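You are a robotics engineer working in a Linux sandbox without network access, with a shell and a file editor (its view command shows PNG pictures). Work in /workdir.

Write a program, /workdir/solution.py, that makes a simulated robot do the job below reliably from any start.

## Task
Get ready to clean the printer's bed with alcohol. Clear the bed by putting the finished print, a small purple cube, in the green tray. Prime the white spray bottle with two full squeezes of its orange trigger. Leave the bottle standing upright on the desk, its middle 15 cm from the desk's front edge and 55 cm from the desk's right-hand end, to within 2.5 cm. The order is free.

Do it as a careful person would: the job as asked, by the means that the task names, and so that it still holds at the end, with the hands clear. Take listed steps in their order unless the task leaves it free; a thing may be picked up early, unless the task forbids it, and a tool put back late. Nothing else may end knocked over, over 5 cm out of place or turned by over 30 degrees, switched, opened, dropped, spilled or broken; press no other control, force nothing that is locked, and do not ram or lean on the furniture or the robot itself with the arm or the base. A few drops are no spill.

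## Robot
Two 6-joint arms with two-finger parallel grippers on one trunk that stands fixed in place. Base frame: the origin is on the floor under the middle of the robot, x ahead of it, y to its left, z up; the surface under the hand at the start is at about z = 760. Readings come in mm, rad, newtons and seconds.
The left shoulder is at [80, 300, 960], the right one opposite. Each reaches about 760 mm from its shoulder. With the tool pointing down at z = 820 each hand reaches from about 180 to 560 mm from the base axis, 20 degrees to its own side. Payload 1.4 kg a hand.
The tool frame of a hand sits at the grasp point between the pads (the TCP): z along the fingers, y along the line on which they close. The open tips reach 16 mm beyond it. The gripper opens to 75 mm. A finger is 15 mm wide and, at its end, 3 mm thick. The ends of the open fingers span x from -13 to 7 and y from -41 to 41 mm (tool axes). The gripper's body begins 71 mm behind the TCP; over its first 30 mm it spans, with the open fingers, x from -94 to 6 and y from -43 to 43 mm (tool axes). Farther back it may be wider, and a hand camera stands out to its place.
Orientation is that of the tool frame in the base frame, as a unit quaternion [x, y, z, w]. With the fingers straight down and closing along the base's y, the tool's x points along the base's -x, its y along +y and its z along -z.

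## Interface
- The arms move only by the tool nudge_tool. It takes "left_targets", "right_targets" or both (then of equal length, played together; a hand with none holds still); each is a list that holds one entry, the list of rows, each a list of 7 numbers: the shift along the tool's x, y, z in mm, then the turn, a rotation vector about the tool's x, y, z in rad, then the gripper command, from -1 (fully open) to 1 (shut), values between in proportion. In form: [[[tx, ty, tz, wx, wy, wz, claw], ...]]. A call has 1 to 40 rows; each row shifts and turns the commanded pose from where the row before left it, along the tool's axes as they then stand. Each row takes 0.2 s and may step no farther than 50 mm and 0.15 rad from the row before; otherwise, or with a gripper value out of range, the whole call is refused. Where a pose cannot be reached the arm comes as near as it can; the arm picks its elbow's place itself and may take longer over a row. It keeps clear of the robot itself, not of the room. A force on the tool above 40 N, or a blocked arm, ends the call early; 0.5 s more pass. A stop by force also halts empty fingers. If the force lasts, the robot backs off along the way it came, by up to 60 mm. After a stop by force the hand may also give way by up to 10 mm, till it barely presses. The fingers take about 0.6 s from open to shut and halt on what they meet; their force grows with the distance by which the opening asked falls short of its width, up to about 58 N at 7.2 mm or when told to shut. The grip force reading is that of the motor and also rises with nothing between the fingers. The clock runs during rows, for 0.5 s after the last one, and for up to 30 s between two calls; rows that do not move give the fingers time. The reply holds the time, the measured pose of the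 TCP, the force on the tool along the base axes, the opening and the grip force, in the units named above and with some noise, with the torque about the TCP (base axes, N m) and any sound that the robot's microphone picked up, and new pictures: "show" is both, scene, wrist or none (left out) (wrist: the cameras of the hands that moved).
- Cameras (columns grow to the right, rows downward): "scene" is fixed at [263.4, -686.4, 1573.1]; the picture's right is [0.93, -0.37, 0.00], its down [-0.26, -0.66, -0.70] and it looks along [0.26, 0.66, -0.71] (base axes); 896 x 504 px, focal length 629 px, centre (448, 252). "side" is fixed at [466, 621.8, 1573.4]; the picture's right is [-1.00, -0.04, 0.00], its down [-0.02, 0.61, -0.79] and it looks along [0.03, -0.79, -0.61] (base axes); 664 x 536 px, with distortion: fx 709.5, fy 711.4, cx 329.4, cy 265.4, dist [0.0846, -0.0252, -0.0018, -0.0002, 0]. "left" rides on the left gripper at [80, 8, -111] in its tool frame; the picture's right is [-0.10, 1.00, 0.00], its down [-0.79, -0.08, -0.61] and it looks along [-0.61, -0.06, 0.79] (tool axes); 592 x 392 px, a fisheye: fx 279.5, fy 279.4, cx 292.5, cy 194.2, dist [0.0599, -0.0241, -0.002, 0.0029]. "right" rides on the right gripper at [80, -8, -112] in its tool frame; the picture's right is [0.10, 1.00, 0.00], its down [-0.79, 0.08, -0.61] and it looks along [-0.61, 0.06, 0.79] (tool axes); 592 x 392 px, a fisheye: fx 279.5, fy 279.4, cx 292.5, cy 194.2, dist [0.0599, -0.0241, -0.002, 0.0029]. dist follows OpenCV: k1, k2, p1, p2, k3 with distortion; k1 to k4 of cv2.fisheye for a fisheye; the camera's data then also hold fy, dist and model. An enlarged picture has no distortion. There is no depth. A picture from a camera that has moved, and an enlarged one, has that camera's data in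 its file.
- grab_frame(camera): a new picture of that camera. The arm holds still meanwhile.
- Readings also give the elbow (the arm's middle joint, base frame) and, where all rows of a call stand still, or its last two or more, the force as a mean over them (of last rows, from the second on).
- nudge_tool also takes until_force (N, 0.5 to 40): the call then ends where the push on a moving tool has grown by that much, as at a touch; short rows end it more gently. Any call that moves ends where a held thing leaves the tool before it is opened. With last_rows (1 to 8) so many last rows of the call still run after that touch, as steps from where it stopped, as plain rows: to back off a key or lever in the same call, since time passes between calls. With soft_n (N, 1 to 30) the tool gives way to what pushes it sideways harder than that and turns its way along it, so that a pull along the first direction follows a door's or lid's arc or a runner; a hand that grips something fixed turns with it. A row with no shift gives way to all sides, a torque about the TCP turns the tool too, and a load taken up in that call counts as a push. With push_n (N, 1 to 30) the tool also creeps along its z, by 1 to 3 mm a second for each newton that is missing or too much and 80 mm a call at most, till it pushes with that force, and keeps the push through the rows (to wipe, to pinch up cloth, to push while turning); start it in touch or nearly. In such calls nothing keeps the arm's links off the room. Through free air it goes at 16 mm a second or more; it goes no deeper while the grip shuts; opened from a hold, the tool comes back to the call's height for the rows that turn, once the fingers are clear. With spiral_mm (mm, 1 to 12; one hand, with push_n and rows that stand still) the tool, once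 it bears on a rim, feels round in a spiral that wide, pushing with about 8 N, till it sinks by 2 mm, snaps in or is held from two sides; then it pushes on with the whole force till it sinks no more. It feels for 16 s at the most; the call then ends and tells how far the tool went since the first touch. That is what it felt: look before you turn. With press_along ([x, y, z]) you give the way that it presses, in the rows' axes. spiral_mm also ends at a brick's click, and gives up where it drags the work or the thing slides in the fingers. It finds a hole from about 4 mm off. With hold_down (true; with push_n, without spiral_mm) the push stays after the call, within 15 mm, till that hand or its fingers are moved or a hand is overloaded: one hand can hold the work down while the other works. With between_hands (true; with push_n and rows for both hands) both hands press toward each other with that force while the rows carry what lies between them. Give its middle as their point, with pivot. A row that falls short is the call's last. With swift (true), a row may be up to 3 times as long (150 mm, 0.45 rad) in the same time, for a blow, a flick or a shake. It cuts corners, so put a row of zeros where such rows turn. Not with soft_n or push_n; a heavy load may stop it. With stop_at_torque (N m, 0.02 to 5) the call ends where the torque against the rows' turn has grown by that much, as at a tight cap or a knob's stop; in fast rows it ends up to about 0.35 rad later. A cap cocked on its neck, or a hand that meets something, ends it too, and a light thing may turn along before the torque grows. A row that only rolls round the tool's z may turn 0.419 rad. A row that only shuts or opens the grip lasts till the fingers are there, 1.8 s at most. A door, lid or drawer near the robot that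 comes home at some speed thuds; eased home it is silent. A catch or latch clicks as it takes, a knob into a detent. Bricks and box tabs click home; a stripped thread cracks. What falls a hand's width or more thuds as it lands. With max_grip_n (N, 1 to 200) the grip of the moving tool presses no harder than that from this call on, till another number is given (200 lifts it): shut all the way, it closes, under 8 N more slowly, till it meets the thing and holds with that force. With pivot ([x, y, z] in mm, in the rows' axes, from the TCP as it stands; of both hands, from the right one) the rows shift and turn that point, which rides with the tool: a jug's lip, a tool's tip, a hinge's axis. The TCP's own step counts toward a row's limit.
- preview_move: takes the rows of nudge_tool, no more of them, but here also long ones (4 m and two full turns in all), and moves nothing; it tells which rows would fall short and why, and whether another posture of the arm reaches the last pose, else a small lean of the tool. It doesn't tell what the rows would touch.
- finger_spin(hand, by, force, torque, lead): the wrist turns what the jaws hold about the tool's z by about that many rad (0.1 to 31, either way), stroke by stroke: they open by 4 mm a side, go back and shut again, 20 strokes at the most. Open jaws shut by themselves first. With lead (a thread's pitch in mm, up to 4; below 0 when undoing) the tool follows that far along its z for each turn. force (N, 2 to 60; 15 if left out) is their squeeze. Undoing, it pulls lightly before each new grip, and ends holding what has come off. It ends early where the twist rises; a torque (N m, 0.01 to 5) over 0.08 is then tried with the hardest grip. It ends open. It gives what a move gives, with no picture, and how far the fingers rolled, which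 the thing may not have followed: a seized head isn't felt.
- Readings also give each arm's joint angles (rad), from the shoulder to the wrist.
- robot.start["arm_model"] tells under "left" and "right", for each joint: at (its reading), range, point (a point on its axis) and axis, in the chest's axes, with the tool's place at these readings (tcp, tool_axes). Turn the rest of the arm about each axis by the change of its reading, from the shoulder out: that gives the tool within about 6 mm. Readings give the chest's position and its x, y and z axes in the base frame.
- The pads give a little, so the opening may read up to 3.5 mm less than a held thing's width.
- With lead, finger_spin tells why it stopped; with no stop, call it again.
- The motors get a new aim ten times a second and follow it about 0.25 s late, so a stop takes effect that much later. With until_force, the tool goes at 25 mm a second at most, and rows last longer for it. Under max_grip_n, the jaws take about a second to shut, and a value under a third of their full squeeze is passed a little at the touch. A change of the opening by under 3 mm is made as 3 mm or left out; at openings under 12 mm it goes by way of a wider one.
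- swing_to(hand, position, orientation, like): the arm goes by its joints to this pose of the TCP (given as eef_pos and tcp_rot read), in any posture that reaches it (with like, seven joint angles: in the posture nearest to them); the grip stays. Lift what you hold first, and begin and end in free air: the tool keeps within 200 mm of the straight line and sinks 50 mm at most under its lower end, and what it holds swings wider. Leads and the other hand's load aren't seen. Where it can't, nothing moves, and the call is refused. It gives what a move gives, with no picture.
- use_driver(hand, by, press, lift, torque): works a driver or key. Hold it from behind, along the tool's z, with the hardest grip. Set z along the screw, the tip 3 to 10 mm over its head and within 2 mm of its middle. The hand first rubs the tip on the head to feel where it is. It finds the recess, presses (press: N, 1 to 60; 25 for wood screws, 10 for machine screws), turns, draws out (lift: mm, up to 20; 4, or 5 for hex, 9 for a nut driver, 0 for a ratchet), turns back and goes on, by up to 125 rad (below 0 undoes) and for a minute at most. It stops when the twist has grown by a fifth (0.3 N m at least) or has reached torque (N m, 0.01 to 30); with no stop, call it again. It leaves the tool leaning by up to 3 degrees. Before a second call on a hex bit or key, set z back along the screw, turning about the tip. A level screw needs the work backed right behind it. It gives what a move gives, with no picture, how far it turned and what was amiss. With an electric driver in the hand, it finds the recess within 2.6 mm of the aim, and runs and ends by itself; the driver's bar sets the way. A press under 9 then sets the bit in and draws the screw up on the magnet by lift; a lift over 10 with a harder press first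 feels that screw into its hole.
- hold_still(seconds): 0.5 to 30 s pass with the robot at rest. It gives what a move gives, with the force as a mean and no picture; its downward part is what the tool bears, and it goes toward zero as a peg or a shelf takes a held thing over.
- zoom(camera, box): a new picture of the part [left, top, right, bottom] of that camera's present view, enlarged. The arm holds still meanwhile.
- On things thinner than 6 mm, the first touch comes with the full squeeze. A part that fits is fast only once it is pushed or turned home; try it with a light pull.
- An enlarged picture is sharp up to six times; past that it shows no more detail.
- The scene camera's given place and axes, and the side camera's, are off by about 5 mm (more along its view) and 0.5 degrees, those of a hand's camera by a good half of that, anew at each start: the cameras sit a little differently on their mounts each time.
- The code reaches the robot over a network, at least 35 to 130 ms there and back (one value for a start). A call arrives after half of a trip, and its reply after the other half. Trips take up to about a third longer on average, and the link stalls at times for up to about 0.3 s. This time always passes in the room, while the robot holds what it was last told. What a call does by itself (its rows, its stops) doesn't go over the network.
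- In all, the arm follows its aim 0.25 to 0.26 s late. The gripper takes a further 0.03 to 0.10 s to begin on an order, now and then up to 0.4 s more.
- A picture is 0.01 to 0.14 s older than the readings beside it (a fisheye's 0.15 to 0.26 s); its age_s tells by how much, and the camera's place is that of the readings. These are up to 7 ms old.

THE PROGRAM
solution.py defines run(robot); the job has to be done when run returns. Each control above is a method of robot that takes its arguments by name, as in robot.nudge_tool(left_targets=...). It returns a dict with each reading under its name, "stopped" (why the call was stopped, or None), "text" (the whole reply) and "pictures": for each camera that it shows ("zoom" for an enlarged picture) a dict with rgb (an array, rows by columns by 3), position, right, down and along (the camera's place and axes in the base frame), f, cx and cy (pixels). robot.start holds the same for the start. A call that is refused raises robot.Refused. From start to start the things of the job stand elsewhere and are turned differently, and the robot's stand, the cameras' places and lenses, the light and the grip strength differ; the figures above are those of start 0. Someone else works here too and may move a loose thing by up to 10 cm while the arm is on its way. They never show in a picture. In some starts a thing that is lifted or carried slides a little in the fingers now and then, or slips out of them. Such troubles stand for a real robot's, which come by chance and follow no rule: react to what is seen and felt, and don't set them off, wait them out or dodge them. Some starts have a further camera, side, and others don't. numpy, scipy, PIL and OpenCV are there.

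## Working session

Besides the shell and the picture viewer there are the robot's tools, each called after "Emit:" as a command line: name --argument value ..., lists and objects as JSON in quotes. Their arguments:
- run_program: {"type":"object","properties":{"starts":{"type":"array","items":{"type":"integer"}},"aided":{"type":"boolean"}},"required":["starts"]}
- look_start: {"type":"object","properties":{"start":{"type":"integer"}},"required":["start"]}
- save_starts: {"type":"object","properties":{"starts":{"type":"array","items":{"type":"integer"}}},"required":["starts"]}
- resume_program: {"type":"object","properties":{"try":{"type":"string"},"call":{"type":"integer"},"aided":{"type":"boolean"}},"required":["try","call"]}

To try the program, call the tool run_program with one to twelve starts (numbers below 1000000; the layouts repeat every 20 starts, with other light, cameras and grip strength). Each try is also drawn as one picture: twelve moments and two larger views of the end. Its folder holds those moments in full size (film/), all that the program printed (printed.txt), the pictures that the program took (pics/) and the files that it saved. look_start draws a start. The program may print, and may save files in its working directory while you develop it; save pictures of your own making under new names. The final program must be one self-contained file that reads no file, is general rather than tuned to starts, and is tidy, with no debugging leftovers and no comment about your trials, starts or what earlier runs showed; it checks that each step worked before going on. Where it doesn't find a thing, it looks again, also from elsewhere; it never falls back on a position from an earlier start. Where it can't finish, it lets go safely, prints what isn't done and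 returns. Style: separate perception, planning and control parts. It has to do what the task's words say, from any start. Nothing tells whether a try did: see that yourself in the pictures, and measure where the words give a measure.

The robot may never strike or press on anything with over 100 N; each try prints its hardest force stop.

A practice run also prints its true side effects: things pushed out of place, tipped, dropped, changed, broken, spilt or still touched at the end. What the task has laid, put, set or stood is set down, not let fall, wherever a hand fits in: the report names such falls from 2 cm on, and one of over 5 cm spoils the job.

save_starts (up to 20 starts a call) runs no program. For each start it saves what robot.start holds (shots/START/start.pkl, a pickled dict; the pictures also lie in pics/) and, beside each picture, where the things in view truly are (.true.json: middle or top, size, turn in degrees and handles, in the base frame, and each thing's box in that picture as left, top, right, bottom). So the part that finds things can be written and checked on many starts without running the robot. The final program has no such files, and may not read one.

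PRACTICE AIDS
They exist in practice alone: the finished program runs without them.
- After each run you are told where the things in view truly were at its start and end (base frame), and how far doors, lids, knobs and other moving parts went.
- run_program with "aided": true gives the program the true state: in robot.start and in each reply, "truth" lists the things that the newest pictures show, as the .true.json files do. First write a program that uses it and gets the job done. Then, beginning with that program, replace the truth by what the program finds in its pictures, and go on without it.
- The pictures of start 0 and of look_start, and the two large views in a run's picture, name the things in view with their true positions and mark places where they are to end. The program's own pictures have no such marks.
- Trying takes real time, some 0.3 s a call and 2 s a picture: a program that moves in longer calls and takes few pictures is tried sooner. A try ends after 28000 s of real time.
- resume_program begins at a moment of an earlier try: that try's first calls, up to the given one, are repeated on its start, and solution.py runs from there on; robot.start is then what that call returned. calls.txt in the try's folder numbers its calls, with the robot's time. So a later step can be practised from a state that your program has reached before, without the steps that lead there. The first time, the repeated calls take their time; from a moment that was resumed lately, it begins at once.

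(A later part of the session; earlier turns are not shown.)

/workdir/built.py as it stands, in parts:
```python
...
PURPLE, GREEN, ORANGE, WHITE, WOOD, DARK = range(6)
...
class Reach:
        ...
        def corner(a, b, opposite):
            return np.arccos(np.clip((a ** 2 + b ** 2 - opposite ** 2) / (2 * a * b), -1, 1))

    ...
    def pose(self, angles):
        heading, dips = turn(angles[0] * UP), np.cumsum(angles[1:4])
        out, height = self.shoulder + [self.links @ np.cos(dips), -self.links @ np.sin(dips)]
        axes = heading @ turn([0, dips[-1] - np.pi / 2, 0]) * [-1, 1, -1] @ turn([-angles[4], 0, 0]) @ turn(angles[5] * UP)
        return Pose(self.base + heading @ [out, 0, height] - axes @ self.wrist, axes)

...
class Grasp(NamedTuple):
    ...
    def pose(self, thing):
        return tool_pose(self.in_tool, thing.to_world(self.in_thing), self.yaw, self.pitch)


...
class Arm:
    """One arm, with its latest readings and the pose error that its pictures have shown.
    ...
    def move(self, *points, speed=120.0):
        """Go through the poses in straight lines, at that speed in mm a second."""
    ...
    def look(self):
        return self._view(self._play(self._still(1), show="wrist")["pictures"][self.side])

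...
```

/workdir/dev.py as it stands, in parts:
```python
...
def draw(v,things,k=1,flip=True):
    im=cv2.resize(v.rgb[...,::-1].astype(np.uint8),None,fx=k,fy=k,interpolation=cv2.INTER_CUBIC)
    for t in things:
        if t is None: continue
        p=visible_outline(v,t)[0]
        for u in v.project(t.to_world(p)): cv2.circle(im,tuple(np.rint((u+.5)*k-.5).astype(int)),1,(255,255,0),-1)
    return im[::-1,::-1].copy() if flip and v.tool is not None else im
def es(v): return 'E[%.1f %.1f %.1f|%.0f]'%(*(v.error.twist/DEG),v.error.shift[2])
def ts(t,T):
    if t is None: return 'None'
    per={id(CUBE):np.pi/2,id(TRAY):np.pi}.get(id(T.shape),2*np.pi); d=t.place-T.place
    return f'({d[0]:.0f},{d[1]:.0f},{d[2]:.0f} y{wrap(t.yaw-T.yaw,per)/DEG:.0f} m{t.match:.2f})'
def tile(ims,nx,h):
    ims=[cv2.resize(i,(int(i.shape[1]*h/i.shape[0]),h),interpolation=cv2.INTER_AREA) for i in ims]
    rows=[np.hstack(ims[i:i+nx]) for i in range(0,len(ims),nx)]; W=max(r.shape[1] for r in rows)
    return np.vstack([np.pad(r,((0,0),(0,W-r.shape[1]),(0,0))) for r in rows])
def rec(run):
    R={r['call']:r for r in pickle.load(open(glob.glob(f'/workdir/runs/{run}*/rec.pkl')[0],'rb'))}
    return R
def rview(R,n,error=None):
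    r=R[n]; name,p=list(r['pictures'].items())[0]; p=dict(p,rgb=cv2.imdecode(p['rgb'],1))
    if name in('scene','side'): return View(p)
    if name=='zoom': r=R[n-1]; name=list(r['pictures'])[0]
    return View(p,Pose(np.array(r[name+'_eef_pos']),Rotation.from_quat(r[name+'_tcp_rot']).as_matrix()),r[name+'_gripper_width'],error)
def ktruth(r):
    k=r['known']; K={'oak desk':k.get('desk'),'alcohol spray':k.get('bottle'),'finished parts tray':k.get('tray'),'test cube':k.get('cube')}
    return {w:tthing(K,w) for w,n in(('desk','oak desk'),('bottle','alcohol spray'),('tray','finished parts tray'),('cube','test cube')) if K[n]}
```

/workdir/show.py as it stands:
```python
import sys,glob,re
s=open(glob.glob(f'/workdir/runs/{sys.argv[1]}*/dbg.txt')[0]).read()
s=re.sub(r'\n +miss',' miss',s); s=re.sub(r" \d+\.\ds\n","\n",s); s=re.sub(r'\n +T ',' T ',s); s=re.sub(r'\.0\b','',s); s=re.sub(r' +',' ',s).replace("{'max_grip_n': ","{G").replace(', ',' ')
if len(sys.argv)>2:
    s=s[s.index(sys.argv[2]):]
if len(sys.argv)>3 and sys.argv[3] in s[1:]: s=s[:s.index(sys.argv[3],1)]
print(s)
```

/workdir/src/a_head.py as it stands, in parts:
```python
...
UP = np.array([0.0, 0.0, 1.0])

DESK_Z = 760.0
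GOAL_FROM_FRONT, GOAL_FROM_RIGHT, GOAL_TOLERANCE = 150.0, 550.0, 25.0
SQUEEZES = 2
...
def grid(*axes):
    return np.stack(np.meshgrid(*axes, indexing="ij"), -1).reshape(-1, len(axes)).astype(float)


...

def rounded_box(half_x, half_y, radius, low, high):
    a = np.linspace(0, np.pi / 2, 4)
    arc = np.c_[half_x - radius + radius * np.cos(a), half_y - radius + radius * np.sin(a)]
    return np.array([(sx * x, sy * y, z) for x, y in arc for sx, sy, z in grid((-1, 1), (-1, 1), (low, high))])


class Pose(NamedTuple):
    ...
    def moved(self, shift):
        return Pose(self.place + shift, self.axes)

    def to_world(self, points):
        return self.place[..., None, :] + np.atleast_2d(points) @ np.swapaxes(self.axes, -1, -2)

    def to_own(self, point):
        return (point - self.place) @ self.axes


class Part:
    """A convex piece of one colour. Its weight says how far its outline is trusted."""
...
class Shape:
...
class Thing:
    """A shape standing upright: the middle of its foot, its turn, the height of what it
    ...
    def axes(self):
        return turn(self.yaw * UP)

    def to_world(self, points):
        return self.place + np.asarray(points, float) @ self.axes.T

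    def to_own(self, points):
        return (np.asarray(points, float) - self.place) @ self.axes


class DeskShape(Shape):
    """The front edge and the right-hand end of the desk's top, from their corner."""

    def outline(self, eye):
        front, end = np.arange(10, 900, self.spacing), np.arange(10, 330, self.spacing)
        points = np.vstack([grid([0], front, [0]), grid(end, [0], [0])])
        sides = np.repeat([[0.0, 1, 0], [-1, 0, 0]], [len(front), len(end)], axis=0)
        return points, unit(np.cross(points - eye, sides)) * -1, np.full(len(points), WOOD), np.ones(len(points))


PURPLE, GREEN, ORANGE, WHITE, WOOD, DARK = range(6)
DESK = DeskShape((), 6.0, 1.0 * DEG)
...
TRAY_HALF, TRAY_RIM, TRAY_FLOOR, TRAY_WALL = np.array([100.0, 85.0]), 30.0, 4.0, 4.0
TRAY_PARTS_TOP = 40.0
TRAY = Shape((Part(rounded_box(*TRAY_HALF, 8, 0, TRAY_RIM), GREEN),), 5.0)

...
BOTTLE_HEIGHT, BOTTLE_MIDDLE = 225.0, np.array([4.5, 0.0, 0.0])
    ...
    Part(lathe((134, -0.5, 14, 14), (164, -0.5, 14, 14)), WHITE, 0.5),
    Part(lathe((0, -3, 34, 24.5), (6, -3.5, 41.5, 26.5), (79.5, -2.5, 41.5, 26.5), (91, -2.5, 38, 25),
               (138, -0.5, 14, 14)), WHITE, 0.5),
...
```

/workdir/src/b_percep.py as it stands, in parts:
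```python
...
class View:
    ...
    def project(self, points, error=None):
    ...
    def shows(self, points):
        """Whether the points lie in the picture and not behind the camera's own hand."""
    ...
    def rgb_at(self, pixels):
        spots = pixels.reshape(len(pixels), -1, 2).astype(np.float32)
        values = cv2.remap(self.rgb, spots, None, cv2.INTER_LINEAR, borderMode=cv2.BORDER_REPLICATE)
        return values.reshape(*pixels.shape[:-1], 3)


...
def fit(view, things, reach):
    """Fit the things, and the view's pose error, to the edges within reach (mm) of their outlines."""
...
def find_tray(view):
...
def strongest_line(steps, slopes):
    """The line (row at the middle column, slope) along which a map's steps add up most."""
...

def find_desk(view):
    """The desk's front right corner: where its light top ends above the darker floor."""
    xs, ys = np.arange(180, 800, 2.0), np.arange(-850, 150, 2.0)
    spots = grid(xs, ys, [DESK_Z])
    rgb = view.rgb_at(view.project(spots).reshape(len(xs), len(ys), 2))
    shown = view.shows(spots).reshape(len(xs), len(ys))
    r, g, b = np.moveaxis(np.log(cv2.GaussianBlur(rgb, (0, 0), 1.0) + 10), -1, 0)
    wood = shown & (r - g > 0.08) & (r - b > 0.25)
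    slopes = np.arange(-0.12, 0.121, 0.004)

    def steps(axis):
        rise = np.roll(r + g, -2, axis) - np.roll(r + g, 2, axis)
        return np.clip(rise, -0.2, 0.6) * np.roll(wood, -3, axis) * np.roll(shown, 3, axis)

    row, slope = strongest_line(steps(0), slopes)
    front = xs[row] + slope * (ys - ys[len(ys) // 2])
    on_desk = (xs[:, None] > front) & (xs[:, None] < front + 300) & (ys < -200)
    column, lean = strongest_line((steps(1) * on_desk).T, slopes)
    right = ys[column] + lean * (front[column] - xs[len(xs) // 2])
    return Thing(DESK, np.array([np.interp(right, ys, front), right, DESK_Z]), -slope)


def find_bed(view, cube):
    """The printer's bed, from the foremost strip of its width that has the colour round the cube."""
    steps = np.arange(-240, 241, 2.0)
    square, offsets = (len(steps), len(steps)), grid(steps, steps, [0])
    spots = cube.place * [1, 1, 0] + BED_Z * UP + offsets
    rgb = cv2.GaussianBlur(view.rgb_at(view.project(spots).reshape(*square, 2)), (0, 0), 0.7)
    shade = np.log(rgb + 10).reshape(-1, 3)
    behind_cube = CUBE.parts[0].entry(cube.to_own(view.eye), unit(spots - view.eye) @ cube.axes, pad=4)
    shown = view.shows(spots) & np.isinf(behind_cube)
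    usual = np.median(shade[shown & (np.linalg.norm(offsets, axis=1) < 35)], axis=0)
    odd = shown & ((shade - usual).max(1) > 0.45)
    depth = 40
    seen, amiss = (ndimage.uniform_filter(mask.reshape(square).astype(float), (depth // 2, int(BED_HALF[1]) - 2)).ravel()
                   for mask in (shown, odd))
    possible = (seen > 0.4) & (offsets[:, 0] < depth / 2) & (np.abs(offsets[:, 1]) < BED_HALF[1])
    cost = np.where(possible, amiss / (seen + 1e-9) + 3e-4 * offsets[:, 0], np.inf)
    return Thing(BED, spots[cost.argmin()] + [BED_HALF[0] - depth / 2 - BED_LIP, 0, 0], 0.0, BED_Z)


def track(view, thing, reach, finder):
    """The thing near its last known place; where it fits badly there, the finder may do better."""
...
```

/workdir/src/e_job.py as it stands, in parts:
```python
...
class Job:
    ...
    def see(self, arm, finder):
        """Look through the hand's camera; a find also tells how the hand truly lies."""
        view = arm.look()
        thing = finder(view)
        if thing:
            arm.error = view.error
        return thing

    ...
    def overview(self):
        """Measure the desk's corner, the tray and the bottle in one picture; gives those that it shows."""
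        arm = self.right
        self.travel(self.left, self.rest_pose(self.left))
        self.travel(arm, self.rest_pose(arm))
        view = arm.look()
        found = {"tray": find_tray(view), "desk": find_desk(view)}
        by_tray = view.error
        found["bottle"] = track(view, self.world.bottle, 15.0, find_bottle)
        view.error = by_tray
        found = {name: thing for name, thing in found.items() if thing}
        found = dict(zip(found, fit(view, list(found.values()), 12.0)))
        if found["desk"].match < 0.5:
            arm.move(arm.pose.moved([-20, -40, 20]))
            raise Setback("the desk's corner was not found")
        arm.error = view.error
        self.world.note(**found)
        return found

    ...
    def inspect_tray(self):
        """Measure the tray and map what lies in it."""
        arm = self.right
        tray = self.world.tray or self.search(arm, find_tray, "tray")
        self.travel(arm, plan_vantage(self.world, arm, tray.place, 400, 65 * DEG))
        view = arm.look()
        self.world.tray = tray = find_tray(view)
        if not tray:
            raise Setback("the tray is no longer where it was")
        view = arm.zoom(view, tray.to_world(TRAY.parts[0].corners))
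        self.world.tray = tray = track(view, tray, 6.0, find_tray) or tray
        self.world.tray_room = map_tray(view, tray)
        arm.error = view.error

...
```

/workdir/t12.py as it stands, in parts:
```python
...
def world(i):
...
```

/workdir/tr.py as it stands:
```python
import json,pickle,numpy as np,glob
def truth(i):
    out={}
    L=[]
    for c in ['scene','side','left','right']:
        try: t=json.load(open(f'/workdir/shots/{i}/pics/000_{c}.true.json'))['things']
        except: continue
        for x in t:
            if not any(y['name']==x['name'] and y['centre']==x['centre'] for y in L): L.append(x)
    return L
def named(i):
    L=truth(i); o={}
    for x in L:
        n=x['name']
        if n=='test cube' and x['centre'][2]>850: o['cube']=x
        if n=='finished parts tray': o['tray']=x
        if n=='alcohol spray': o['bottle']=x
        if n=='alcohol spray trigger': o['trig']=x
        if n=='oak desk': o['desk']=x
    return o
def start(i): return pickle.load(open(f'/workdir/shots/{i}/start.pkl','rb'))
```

```bash
cd /workdir && python - <<'E'
p='src/a_head.py'; s=open(p).read()
s=s.replace('''def rounded_box(half_x, half_y, radius, low, high):
    a = np.linspace(0, np.pi / 2, 4)
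    arc = np.c_[half_x - radius + radius * np.cos(a), half_y - radius + radius * np.sin(a)]
    return np.array([(sx * x, sy * y, z) for x, y in arc for sx, sy, z in grid((-1, 1), (-1, 1), (low, high))])
''','''def rounded_rectangle(halves, radius, height):
    a = np.linspace(0, np.pi / 2, 4)
    arc = halves - radius + radius * np.c_[np.cos(a), np.sin(a)]
    return np.array([(*(corner * signs), height) for corner in arc for signs in grid((-1, 1), (-1, 1))])
''')
s=s.replace("TRAY = Shape((Part(rounded_box(*TRAY_HALF, 8, 0, TRAY_RIM), GREEN),), 5.0)",
"TRAY_CORNERS = np.vstack([rounded_rectangle(TRAY_HALF - 2.2, 7, 0), rounded_rectangle(TRAY_HALF - 0.2, 8, TRAY_RIM)])\nTRAY = Shape((Part(TRAY_CORNERS, GREEN),), 5.0)")
s=s.replace("(0, -3, 34, 24.5)","(0, -3, 33, 23.5)")
s=s.replace('''    """The front edge and the right-hand end of the desk's top, from their corner."""

    def outline(self, eye):
        front, end = np.arange(10, 900, self.spacing), np.arange(10, 330, self.spacing)
        points = np.vstack([grid([0], front, [0]), grid(end, [0], [0])])
''','''    """Both edges of the desk top's front face and the edge of its right-hand end, from their corner."""

    def outline(self, eye):
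        front = grid([0], np.arange(20, 750, 2 * self.spacing), (0, -DESK_THICKNESS))
        end = grid(np.arange(10, 330, self.spacing), [0], [0])
        points = np.vstack([front, end])
''')
s=s.replace("DESK_Z = 760.0\n","DESK_Z, DESK_THICKNESS = 760.0, 26.0\n")
open(p,'w').write(s)
p='src/e_job.py'; s=open(p).read()
s=s.replace("TRAY.parts[0].corners","TRAY_CORNERS")
a=s.index('        view = arm.look()\n        found = {"tray"'); b=s.index('            arm.move(arm.pose.moved([-20')
s=s[:a]+'''        view = arm.look()
        found = survey(view, self.world.bottle)
        if found["desk"].match < 0.6:
'''+s[b:]
open(p,'w').write(s)
p='src/b_percep.py'; s=open(p).read()
a=s.index('def find_desk'); b=s.index('def find_bed')
s=s[:a]+'''def find_desk(view):
    """The desk's front right corner: its light top ends at its front face, and that above the darker floor."""
    xs, ys = np.arange(180, 800, 2.0), np.arange(-850, 150, 2.0)
    spots, size = grid(xs, ys, [DESK_Z]), (len(xs), len(ys))

    def steps(points, axis):
        rgb, shown = view.rgb_at(view.project(points).reshape(*size, 2)), view.shows(points).reshape(size)
        r, g, b = np.moveaxis(np.log(cv2.GaussianBlur(rgb, (0, 0), 0.7) + 10), -1, 0)
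        wood = shown & (r - g > 0.08) & (r - b > 0.25)
        rise = np.roll(r + g, -2, axis) - np.roll(r + g, 2, axis)
        return np.clip(rise, -0.1, 0.3) * np.roll(wood, -2, axis) * np.roll(shown, 3, axis)

    slopes = np.arange(-0.12, 0.121, 0.004)
    row, slope = strongest_line(steps(spots, 0) + steps(spots - DESK_THICKNESS * UP, 0), slopes)
    front = xs[row] + slope * (ys - ys[len(ys) // 2])
    on_desk = (xs[:, None] > front) & (xs[:, None] < front + 300) & (ys < -200)
    column, lean = strongest_line((steps(spots, 1) * on_desk).T, slopes)
    right = ys[column] + lean * (front[column] - xs[len(xs) // 2])
    return Thing(DESK, np.array([np.interp(right, ys, front), right, DESK_Z]), -slope)


'''+s[b:].rstrip('\n')+'''


def survey(view, last_bottle):
    """The desk's corner, and the tray and the bottle if they show, fitted together under their names."""
    found = {"bottle": track(view, last_bottle, 15.0, find_bottle), "tray": find_tray(view)}
    found = {name: thing for name, thing in found.items() if thing}
    for reach in 12.0, 4.0:
        found["desk"] = find_desk(view)
        found = dict(zip(found, fit(view, list(found.values()), reach)))
    return found


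'''
open(p,'w').write(s)
E
cat > t22.py <<'E'
from dev import *
import tr,sys
def ov(run):
    R=rec(run); S=tr.start(int(run.split('start')[1]))
    class Rb: start=S
    m=Arm(Rb,'right').mount
    for n,r in R.items():
        if 'right' in (r.get('pictures') or {}) and r['right_eef_pos'][0]<420 and r['right_eef_pos'][2]>980 and r['right_eef_pos'][1]>-260:
            v=rview(R,n); v.origin=v.origin+v.tool.axes@m; yield n,v,ktruth(r)
for run in sys.argv[1:]:
    for n,v,T in ov(run):
        f=survey(v,None); o=lambda d,b:d.to_own(b.to_world(BOTTLE_MIDDLE))[:2]
        print(run,n,es(v),*[k+ts(t,T[k]) for k,t in f.items()],(o(f['desk'],f['bottle'])-o(T['desk'],T['bottle'])).round(1) if 'bottle' in f else '')
E
python t22.py 012_start4 012_start1 012_start3
```

```text
012_start4 3 E[0.2 1.4 -1.6|-1] bottle(-2,12,0 y2 m0.84) tray(2,7,-0 y2 m0.98) desk(6,6,0 y1 m0.87) [3.1 3.6]
012_start4 5 E[-0.1 1.7 -0.3|2] bottle(-12,10,0 y3 m0.83) tray(3,7,-0 y3 m0.95) desk(14,0,0 y2 m0.83) [2.4 5.1]
012_start4 7 E[-0.1 1.7 -0.3|2] bottle(-12,10,0 y3 m0.82) tray(3,7,-0 y3 m0.95) desk(14,0,0 y2 m0.83) [2.4 5.2]
012_start4 30 E[0.0 1.5 -1.0|-0] bottle(-7,8,0 y2 m0.85) tray(4,5,-0 y2 m0.98) desk(2,2,-0 y1 m0.58) [-0.5  4.3]
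012_start4 67 E[0.2 1.5 0.6|0] bottle(-9,16,0 y4 m0.84) tray(4,13,-0 y4 m0.96) desk(19,7,0 y3 m0.85) [2.1 1.8]
012_start4 91 E[0.3 1.5 -0.0|0] bottle(-5,14,0 y4 m0.84) tray(4,11,-0 y3 m0.97) desk(15,6,0 y2 m0.84) [2.9 1.8]
012_start4 93 E[0.3 1.5 0.9|0] bottle(-9,17,0 y5 m0.83) tray(4,13,-0 y4 m0.97) desk(20,7,0 y3 m0.84) [3. 2.]
012_start1 3 E[-2.4 1.2 0.8|-1] tray(1,-4,0 y-2 m0.99) desk(-11,5,-0 y-2 m0.87) 
012_start1 5 E[-2.3 1.4 0.4|-1] tray(3,-10,0 y-2 m1.00) desk(-12,-1,-0 y-2 m0.87) 
012_start1 7 E[-2.4 1.3 0.4|-1] tray(3,-10,0 y-2 m1.00) desk(-11,-1,-0 y-2 m0.85) 
012_start1 31 E[-1.7 1.4 1.1|-0] bottle(11,2,0 y1 m0.87) tray(-2,3,-0 y-1 m0.99) desk(-8,12,-0 y-1 m0.82) [ 6.  -3.1]
012_start1 39 E[9.8 -7.6 1.1|13] bottle(135,-82,-0 y119 m0.36) tray(111,62,0 y-6 m0.52) desk(24,83,-0 y-7 m0.49) [  57.8 -111.5]
012_start1 77 E[-1.8 1.2 0.5|-3] bottle(12,-6,0 y3 m0.94) tray(2,-7,-0 y-2 m0.99) desk(-11,6,0 y-2 m0.85) [ 2.2 -5.9]
012_start1 103 E[-1.9 1.4 0.2|-2] bottle(12,-8,0 y-0 m0.92) tray(2,-9,-0 y-2 m1.00) desk(-13,4,-0 y-3 m0.86) [ 1.7 -4.8]
012_start1 133 E[-1.7 1.2 0.6|-3] bottle(13,-4,0 y-0 m0.90) tray(3,-7,-0 y-2 m1.00) desk(-11,7,-0 y-2 m0.87) [ 1.9 -5. ]
012_start1 135 E[-1.7 1.2 0.6|-2] bottle(13,-3,0 y-0 m0.88) tray(3,-7,-0 y-2 m1.00) desk(-11,6,-0 y-2 m0.86) [ 2.2 -3.8]
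012_start3 3 E[-0.3 1.4 0.6|-2] bottle(-7,4,0 y1 m0.89) tray(0,6,-0 y1 m1.00) desk(5,4,-0 y1 m0.84) [ 0.  -0.9]
012_start3 5 E[-0.8 1.4 0.8|-1] bottle(-8,4,0 y0 m0.83) tray(1,7,-0 y1 m1.00) desk(7,3,0 y1 m0.82) [0.3 0.1]
012_start3 7 E[-0.8 1.4 0.4|-1] bottle(-6,4,0 y-0 m0.83) tray(0,5,-0 y1 m1.00) desk(4,3,-0 y1 m0.82) [0.1 0.1]
012_start3 30 E[-0.8 1.4 -2.3|-3] bottle(10,-1,0 y-2 m0.86) tray(-3,-3,-0 y-2 m1.00) desk(-10,2,-0 y-2 m0.84) [-0.3 -1.2]
012_start3 64 E[-0.4 1.4 1.4|-2] bottle(-6,11,0 y2 m0.85) tray(2,10,-0 y2 m0.99) desk(10,7,0 y2 m0.85) [ 2.2 -0.1]
012_start3 94 E[-0.6 1.3 2.0|-2] bottle(-9,12,0 y2 m0.83) tray(3,12,-0 y2 m0.99) desk(13,6,-0 y2 m0.85) [1.5 0.2]
012_start3 122 E[-0.6 1.4 0.5|-2] bottle(-2,7,0 y1 m0.84) tray(1,7,-0 y1 m0.99) desk(5,5,-0 y1 m0.85) [ 1.1 -0.5]
012_start3 124 E[-0.6 1.3 0.5|-2] bottle(-2,7,0 y1 m0.84) tray(1,7,-0 y1 m0.99) desk(5,5,-0 y1 m0.85) [ 1.2 -0.4]
```

```bash
cd /workdir && python show.py 012_start1 "== clear_bed" "== place_b" | cut -c1-170 | sed 's/ sag ([^)]*)//; s/F([^)]*) //'; python show.py 012_start1 "== prime" "== place_b" | cut -c1-200| sed 's/ sag ([^)]*)//; s/F([^)]*) //'
```

```text
== clear_bed
 6 16.5 r n2 d(0 0 0) -> (319.3 -235.3 1019.5) y-1 p71 w74.9 g0.1 {G200} 
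== search
 [7] find_cube cube(697 -223 908) y0 m1.00 err(6 -14 0) y-6 E(-3.1 1.7 0.6)2
== inspect_tray
 [7] plan_path (502 -238 1000) c176 m26
 8 20.1 r n11 d(183 10 -32) -> (500.9 -239.1 995.8) y7 p74 w74.9 g0.1 miss (-1.1 -1.3 -0.7) 
 [9] find_tray tray(622 -213 760) y125 m0.92 err(6 -2 0) y-2 E(-1.6 1.5 0.7)3
 [10] track tray(622 -211 760) y125 m0.91 err(6 -0 0) y-2 E(-1.2 1 0.6)-1
== inspect_cube
 [10] plan_path (604 -234 1003) c172 m27
 11 23.6 r n7 d(95 2 38) -> (604.1 -234.1 1000.1) y6 p50 w74.9 g0.1 miss (-0.1 0.2 -3.5) 
 [12] find_cube cube(696 -210 908) y3 m1.00 err(5 -1 0) y-3 E(-2.1 2.8 0.5)-2
 [12] fit cube(692 -211 908) y5 m0.99 err(1 -2 -0) y-1 | bed(765 -253 908) y-0 m0.59 err(4 -4 0) y-0 E(-3.2 3 1.2)-4
== pick_cube
 [12] plan_cube_grasp (0 0 10) y8 p42
 [12] plan_path (687 -212 977) c43 m18
 13 26.7 r n6 d(87 27 -17) -> (685.5 -212.8 984.5) y7 p39 w74.9 g0 miss (-1.2 -0.6 4.3) 
 [14] track cube(692 -206 908) y6 m1.00 err(1 3 0) y-0 E(-3.5 2.2 1.1)-6
 15 28.7 r n3 d(-1 6 -32) -> (687.5 -207.9 957.9) y7 p40 w74.9 g0.1 miss (0.2 -0.9 -0.2) 
 [16] again cube(694 -206 908) y5 m1.00 err(3 3 -0) y-1 E(-3.4 2.1 1.1)-6
 17 30.9 r n4 d(2 -0 -25) -> (690.2 -205.8 931.2) y7 p40 w74.9 g0.1 miss (1.2 0.8 -1.8) 
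 18 34.9 r n3 d(0 0 0) -> (692.3 -204.9 930.9) y7 p39 w19.5 g22.1 {G25} T cube [691 -207 918] -82 tilt 0
 19 36.4 r n5 d(-4 -4 56) -> (687.1 -206.4 988.2) y7 p40 w19.5 g21.9 T cube [685 -206 976] -82 tilt 0 miss (-1.9 0.2 5.2) 
== put_cube
 [19] plan_cube_drop (-60 57 14) y24 p40
 [19] plan_path (576 -251 967) (604 -295 832) c12 m11
 20 42.5 r n17 d(-55 -111 -150) -> (601.9 -296 834.7) y23 p38 w19.5 g21.8 T cube [602 -295 820] -66 tilt 5 miss (-2.4 -0.6 -4.1) T cube [60
 [21] track tray(617 -211 760) y127 m0.79 err(1 0 0) y-0 E(-2 1 0.9)-7
 22 44.8 r n4 d(-7 3 -37) -> (601.1 -295 803.4) y23 p38 w19.5 g21.3 T cube [601 -296 789] -66 tilt 4 miss (-1 -0.1 -1.1) 
 23 45.9 r n3 d(1 -0 -14) -> (601.8 -295.3 790) y23 p38 w19.5 g21.4 T cube [602 -296 776] -66 tilt 5 miss (-0.3 -0.4 0.5) 
 24 47 r n2 d(0 0 0) -> (602.4 -295.4 790.4) y23 p38 w32.5 g0 {G200} T cube [603 -297 774] -65 tilt 0 T tray [616 -212 775] -53 tilt 0
 25 48.6 r n5 d(6 2 64) -> (602.9 -294.5 837.3) y23 p38 w32.5 g0 miss (0.8 0.4 -2.2) 
== clear_bed
 26 49.8 r n2 d(0 0 0) -> (602.9 -293.8 837.3) y23 p38 w74.4 g0.1 {G200} 
== search
 [27] find_cube None E(-2 1 0.9)-7
 [28] find_cube None E(0 0 0)0
 [29] find_cube None E(0 0 0)0
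 [29] plan_path (533 -294 890) (369 -207 1070) c1 m45
 30 56 r n20 d(-155 125 276) -> (369.1 -207.4 1077.2) y16 p64 w74.4 g0.1 miss (0.3 -0 0.1) 
 [31] find_cube cube(673 -306 762) y-1 m0.64 err(70 -9 -2) y-26 E(-3.5 -5.1 1.6)-2
== inspect_cube
 [31] plan_path (535 -305 902) c78 m45
 32 60.3 r n14 d(165 -124 -155) -> (535.1 -305.6 909.8) y-2 p55 w74.4 g0 miss (-0.3 -0.9 0.9) 
 [33] find_cube None E(-2 1 0.9)-7
!! SETBACK inspect_cube the cube is no longer where it was
!! SETBACK clear_bed the cube is no longer where it was
== clear_bed
 34 62.1 r n2 d(0 0 0) -> (535.1 -305.7 909.9) y-2 p55 w74.4 g0.1 {G200} 
== search
 [35] find_cube None E(-2 1 0.9)-7
 [36] find_cube None E(0 0 0)0
 [37] find_cube cube(598 -315 762) y28 m0.93 err(-5 -18 -2) y3 E(-0.1 0 0)1

== prime_bottle
 78 124.3 l n2 d(0 0 0) -> (329.8 270.3 1054.1) y1 p51 w74.9 g0.1 {G200} 
== inspect_bottle
 [78] plan_path (400 77 1006) c110 m90
 79 127.3 l n12 d(12 -209 -59) -> (399.1 78.6 992.6) y-32 p48 w74.9 g0 miss (-0.6 2 -5.1) 
 [80] find_bottle bottle(528 -13 760) y270 m0.77 err(6 -0 0) y-0 E(0.4 -2.4 -0.8)8
 [80] plan_neck_grasp (15 0 168) y-0 p4
 [80] plan_path (439 -27 913) c49 m83
 81 132.6 l n11 d(95 -89 -52) -> (441.8 -28.8 906.2) y0 p6 w74.9 g0.1 miss (2.6 -1.4 1.6) 
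 [82] track bottle(528 -14 760) y269 m0.84 err(6 -1 0) y-1 E(0.9 -2.4 -0.7)5
 83 134.9 l n4 d(35 2 -1) -> (473.9 -28.8 907.5) y1 p6 w74.9 g0.1 miss (-1.7 0.1 -0.6) 
 [84] again bottle(529 -12 760) y269 m0.90 err(7 0 -0) y-1 E(1 -2.3 -0.7)6
 85 136.9 l n3 d(29 2 -1) -> (504.5 -28 907.3) y1 p6 w74.9 g0.1 miss (1.4 -0.5 0.3) 
 [86] again bottle(528 -13 760) y269 m0.82 err(6 -1 -0) y-1 E(1.2 -2.3 -0.7)7
 87 139 l n3 d(20 -1 -2) -> (523.9 -28.4 905.6) y0 p7 w74.9 g0.1 miss (-0.3 -0 0.1) 
 88 144.8 l n2 d(0 0 0) -> (524.4 -28.5 905.3) y1 p6 w63.2 g2.2 {G200} T bottle [523 -22 872] 90 tilt 0
 89 146.5 l n3 d(0 0 0) -> (526.1 -21.7 904.5) y2 p7 w46.5 g54.4 {G200} heard: click T trig 20 T bottle [529 -25 875] 99 tilt 4
 90 149.1 l n5 d(0 0 0) -> (525.2 -27.5 904) y1 p7 w62.9 g0 {G200} T trig -0 T bottle [526 -25 874] 96 tilt 3
 91 150.2 l n2 d(0 0 0) -> (524.3 -29.6 902.9) y0 p7 w74.9 g0.1 {G200} T bottle [525 -31 873] 95 tilt 0
 [92] again bottle(531 -22 760) y275 m0.77 err(7 -1 -1) y-0 E(1.7 -2.2 -0.8)7
 93 152.1 l n2 d(3 -9 6) -> (526.2 -34.2 904.7) y1 p6 w74.9 g0 T bottle [526 -32 872] 95 tilt 0 miss (-1.7 3 -1.5) 
 94 153.3 l n2 d(0 0 0) -> (526.6 -35.9 906.4) y1 p6 w63.2 g1.9 {G200} T bottle [526 -29 873] 95 tilt 1
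 95 155 l n3 d(0 0 0) -> (526.9 -32.1 905.4) y2 p6 w47.6 g53.8 {G200} heard: click T trig 20 T bottle [529 -34 874] 101 tilt 3
 96 157 l n5 d(0 0 0) -> (526.8 -36 905.9) y1 p6 w63.4 g0.5 {G200} T trig -0 T bottle [527 -33 874] 97 tilt 3
 97 158.1 l n2 d(0 0 0) -> (526.2 -38 906.3) y0 p6 w74.9 g0 {G200} T bottle [527 -38 873] 97 tilt 1
 [98] again bottle(533 -30 760) y276 m0.77 err(7 -1 -1) y-1 E(1.8 -2.4 -0.8)6
 99 160 l n2 d(4 -6 -2) -> (529.6 -42.6 906) y1 p7 w74.9 g0 T bottle [529 -39 873] 97 tilt 2 miss (-1.4 2.1 -0.6) 
 100 161.3 l n4 d(0 0 0) -> (529.8 -42.2 905.8) y1 p7 w74.9 g0 {G200} 
 101 163.1 l n6 d(-59 1 9) -> (474.1 -43.2 905.4) y1 p7 w74.9 g0.1 T bottle [526 -39 872] 96 tilt 0 miss (2.3 -0.8 -0.4) 
```

```bash
cd /workdir && cat > t23.py <<'E'
from dev import *
R=rec('012_start1'); ims=[]
for n in(21,27,31,33):
    v=rview(R,n); im=draw(v,[],1.5); m=cv2.resize((np.clip(v.maps[PURPLE]/1.5,0,1)*255).astype(np.uint8),None,fx=1.5,fy=1.5)[::-1,::-1]
    ims+=[im]
    T=ktruth(R[n]); u=v.project(T['cube'].place+[0,0,10]); print(n,u, v.rgb[int(u[1])-6:int(u[1])+7:6,int(u[0])-6:int(u[0])+7:6].reshape(-1,3).astype(int).tolist())
cv2.imwrite('pics/a.png',tile(ims,2,560))
E
python t23.py
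```

```text
21 [296.02305429 154.75354252] [[86, 63, 95], [85, 63, 93], [83, 62, 91], [89, 62, 99], [87, 61, 98], [89, 61, 99], [81, 57, 90], [79, 55, 88], [86, 62, 96]]
27 [291.47405274  64.31370526] [[37, 63, 32], [34, 64, 30], [39, 66, 33], [38, 71, 32], [39, 71, 36], [37, 68, 32], [44, 75, 39], [41, 72, 37], [38, 73, 34]]
31 [196.99376303  78.42926949] [[55, 82, 41], [54, 91, 45], [59, 105, 54], [71, 119, 73], [60, 83, 66], [39, 38, 48], [77, 81, 94], [117, 80, 145], [58, 39, 71]]
33 [301.55404539  69.95774485] [[42, 76, 38], [41, 78, 37], [48, 85, 45], [47, 86, 42], [49, 89, 46], [52, 89, 51], [24, 40, 22], [15, 13, 15], [29, 29, 29]]
```

View /workdir/pics/a.png

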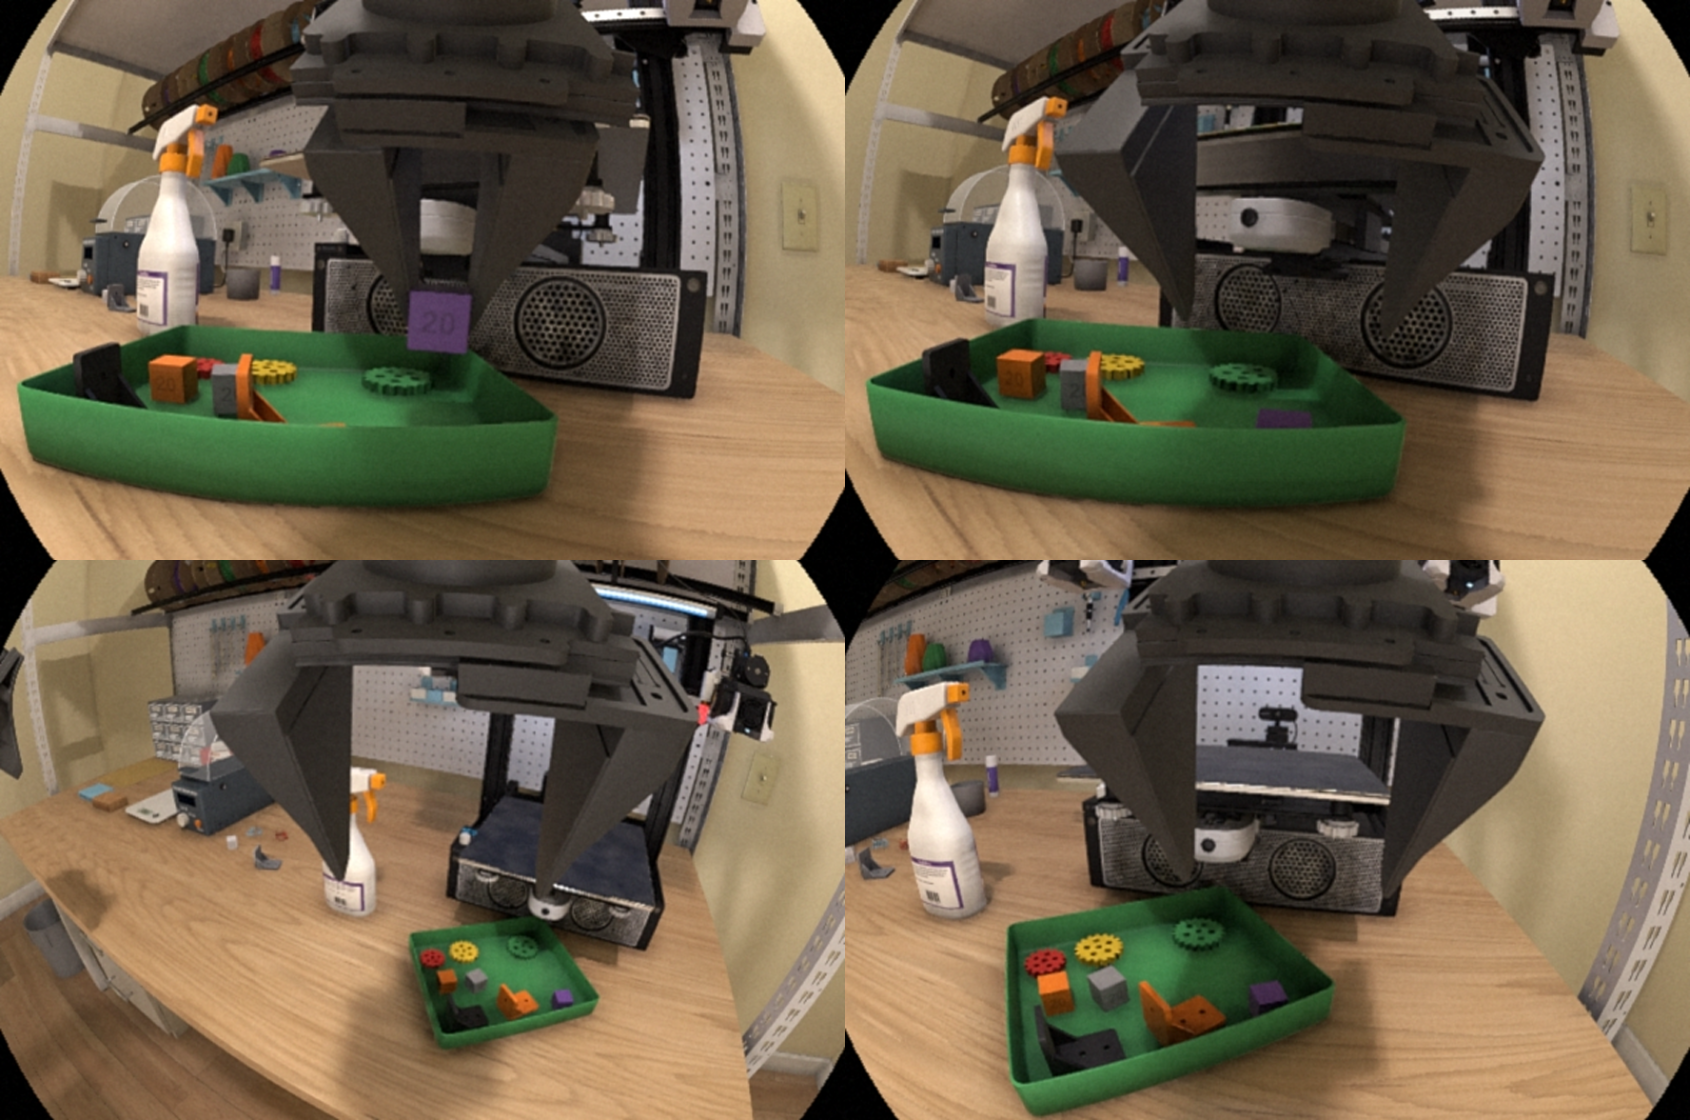

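```bash
cd /workdir && python show.py 012_start4 "== inspect_tray" "== place_b" | cut -c1-170 | sed 's/ sag ([^)]*)//; s/F([^)]*) //' | head -32;  python show.py 012_start3 "== prime" "== place_b" | cut -c1-200| sed 's/ sag ([^)]*)//; s/F([^)]*) //' | tail -22
```

```text
== inspect_tray
 [7] plan_path (445 -248 1010) c186 m30
 8 17.6 r n5 d(55 -55 -12) -> (443.7 -247.4 1008.1) y8 p78 w75.1 g0.1 miss (-1 0.2 3.7) 
 [9] find_tray tray(545 -234 760) y155 m1.00 err(3 4 0) y2 E(-0 1.8 -0.5)4
 [10] track tray(545 -234 760) y155 m0.93 err(3 4 0) y2 E(-0.2 1.6 -0.5)2
== inspect_cube
 [10] plan_path (641 -151 994) c171 m21
 11 22.4 r n13 d(184 109 50) -> (642 -149.9 992.3) y15 p44 w75.1 g0 miss (0.7 1.2 0) 
 [12] find_cube cube(729 -137 908) y16 m1.00 err(4 6 0) y2 E(0.7 2.1 -0.6)-5
 [12] fit cube(728 -139 908) y14 m1.00 err(3 4 -0) y0 | bed(816 -195 908) y0 m0.72 err(5 4 0) y0 E(1.1 2.3 -1.9)-6
== pick_cube
 [12] plan_cube_grasp (0 0 10) y14 p28
 [12] plan_path (721 -141 975) c46 m19
 13 25.6 r n6 d(80 5 3) -> (720 -141.7 980.5) y15 p26 w75.1 g0.2 miss (-0.8 -1 -0.1) 
 [14] track cube(728 -143 908) y13 m1.00 err(3 0 0) y-1 E(1.5 2.8 -1.7)-8
 15 27.7 r n3 d(-2 -3 -30) -> (720.9 -143.9 953.4) y15 p25 w75.1 g0.1 miss (0 0.5 -4.3) 
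 [16] again cube(723 -143 908) y13 m0.96 err(-2 -0 0) y-1 E(1.6 2.8 -1.7)-8
 17 30 r n4 d(-4 -3 -6) -> (717.6 -146.5 931.3) y15 p25 w75.1 g0.1 miss (1.2 -1.5 -2.2) 
 18 34.1 r n3 d(0 0 0) -> (716.5 -147.5 931.4) y15 p25 w19.4 g22.9 {G25} T cube [726 -145 918] -166 tilt 0
 19 35.7 r n5 d(-0 7 56) -> (716.1 -143.6 979.3) y15 p25 w19.4 g22.5 T cube [726 -145 966] -166 tilt 0 miss (-0.3 1.4 -4.2) 
== put_cube
 [19] plan_cube_drop (60 -21 14) y-22 p54
 [19] plan_path (496 -189 893) (496 -189 833) c14 m32
 20 42.5 r n18 d(-233 32 -97) -> (494.2 -188.1 844.9) y-20 p51 w19.4 g22.7 T cube [502 -194 834] 158 tilt 25 miss (-1.8 1.1 3) 
 [21] track tray(544 -235 760) y154 m0.84 err(2 3 -0) y1 E(0.8 0.9 -1.6)-2
 22 44.4 r n2 d(4 -1 -6) -> (496.4 -190.2 836.7) y-21 p53 w19.4 g22.8 T cube [503 -194 826] 157 tilt 27 miss (0.2 -1.3 0.9) 
 23 45.7 r n4 d(-2 -0 -39) -> (497.8 -189.5 800) y-21 p53 w19.4 g22.6 T cube [505 -193 790] 157 tilt 27 miss (1.6 -0.6 -0.8) 
 24 46.9 r n3 d(-1 -1 -14) -> (497 -189.9 787.8) y-21 p53 w19.4 g23.4 T cube [504 -194 777] 157 tilt 27 miss (0.8 -1 2) 
 25 48.1 r n2 d(0 0 0) -> (497 -189.6 787.4) y-21 p53 w32.3 g0 {G200} T cube [499 -192 774] 157 tilt 0
 26 49.7 r n5 d(5 2 61) -> (496.3 -190.7 832.7) y-21 p53 w32.3 g0.1 miss (0.1 -1.8 -3.1) 
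== clear_bed
 27 50.9 r n2 d(0 0 0) -> (496.3 -190.6 834) y-21 p53 w74.8 g0.1 {G200} 
 100 163.1 l n3 d(24 3 12) -> (454.7 68.3 925.6) y-0 p3 w74.6 g0 miss (0.2 -0 3) 
 [101] again bottle(508 85 760) y271 m0.86 err(-9 -2 0) y1 E(1.9 0.5 -0.3)-10
 102 165.3 l n3 d(27 2 -12) -> (482.1 69.7 921.7) y0 p4 w74.6 g0.1 miss (-0.2 0.1 -1.5) 
 [103] again bottle(508 83 760) y271 m0.87 err(-9 -3 -0) y1 E(1.7 0.8 -0.3)-10
 104 167.7 l n4 d(22 -2 1) -> (504.1 67.6 922.5) y-1 p3 w74.6 g0.1 miss (-0.3 -0.2 0.1) 
 105 169 l n2 d(0 0 0) -> (504.3 67.6 921.6) y-1 p3 w63.4 g3.2 {G200} T bottle [517 78 872] 89 tilt 0
 106 171 l n3 d(0 0 0) -> (505.7 69.5 920.1) y-1 p4 w48 g49.7 {G200} heard: click T trig 20 T bottle [520 71 873] 95 tilt 2
 107 173.3 l n5 d(0 0 0) -> (505.5 66.9 920.1) y-1 p4 w63.5 g0.8 {G200} T trig -0 T bottle [519 75 873] 93 tilt 1
 108 174.6 l n2 d(0 0 0) -> (505.4 66.7 919.9) y-1 p4 w75 g0 {G200} T bottle [519 72 872] 92 tilt 0 T bottle [519 73 872] 92 tilt 0
 [109] again bottle(511 77 760) y274 m0.75 err(-8 -6 0) y2 E(1.7 1.1 -0.3)-10
 110 176.6 l n2 d(2 -7 6) -> (505.8 64.9 920.3) y0 p3 w75 g0 miss (-1.8 3.3 -2.7) 
 111 177.7 l n2 d(1 -4 0) -> (508.4 62 921.8) y0 p3 w75 g0.1 T bottle [520 73 873] 90 tilt 1 miss (0.8 0.4 -1.2) 
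 112 178.7 l n2 d(0 0 0) -> (507.5 60.7 921.3) y-0 p3 w63.2 g1.1 {G200} T bottle [518 73 872] 89 tilt 0
 113 180.4 l n3 d(0 0 0) -> (507.9 61.9 921) y-0 p3 w52 g50 {G200} heard: click T trig 20 T bottle [518 68 873] 89 tilt 1
 114 182.2 l n5 d(0 0 0) -> (507.5 59.7 921.3) y-1 p3 w63 g0.1 {G200} T trig -0 T bottle [517 71 873] 87 tilt 0
 115 183.5 l n2 d(0 0 0) -> (507.5 59.3 921.4) y-1 p3 w75 g0 {G200} 
 [116] again bottle(507 74 760) y267 m0.78 err(-10 -6 -1) y2 E(1.6 0.8 -0.3)-10
 117 185.5 l n2 d(-7 3 7) -> (503.5 60.6 926.1) y0 p3 w75 g0 T bottle [516 72 872] 85 tilt 0 miss (1.1 1.4 3.7) 
 118 186.6 l n2 d(-2 0 -14) -> (502 59.5 923.8) y-0 p3 w75 g0.1 miss (-0.4 0.3 1.4) 
 119 188 l n4 d(0 0 0) -> (502 59.5 923.7) y-0 p3 w75 g0.2 {G200} 
 120 189.8 l n6 d(-57 -1 13) -> (443.7 59.5 924.4) y0 p3 w75 g0 miss (-0.3 -0.4 0.7) 
```

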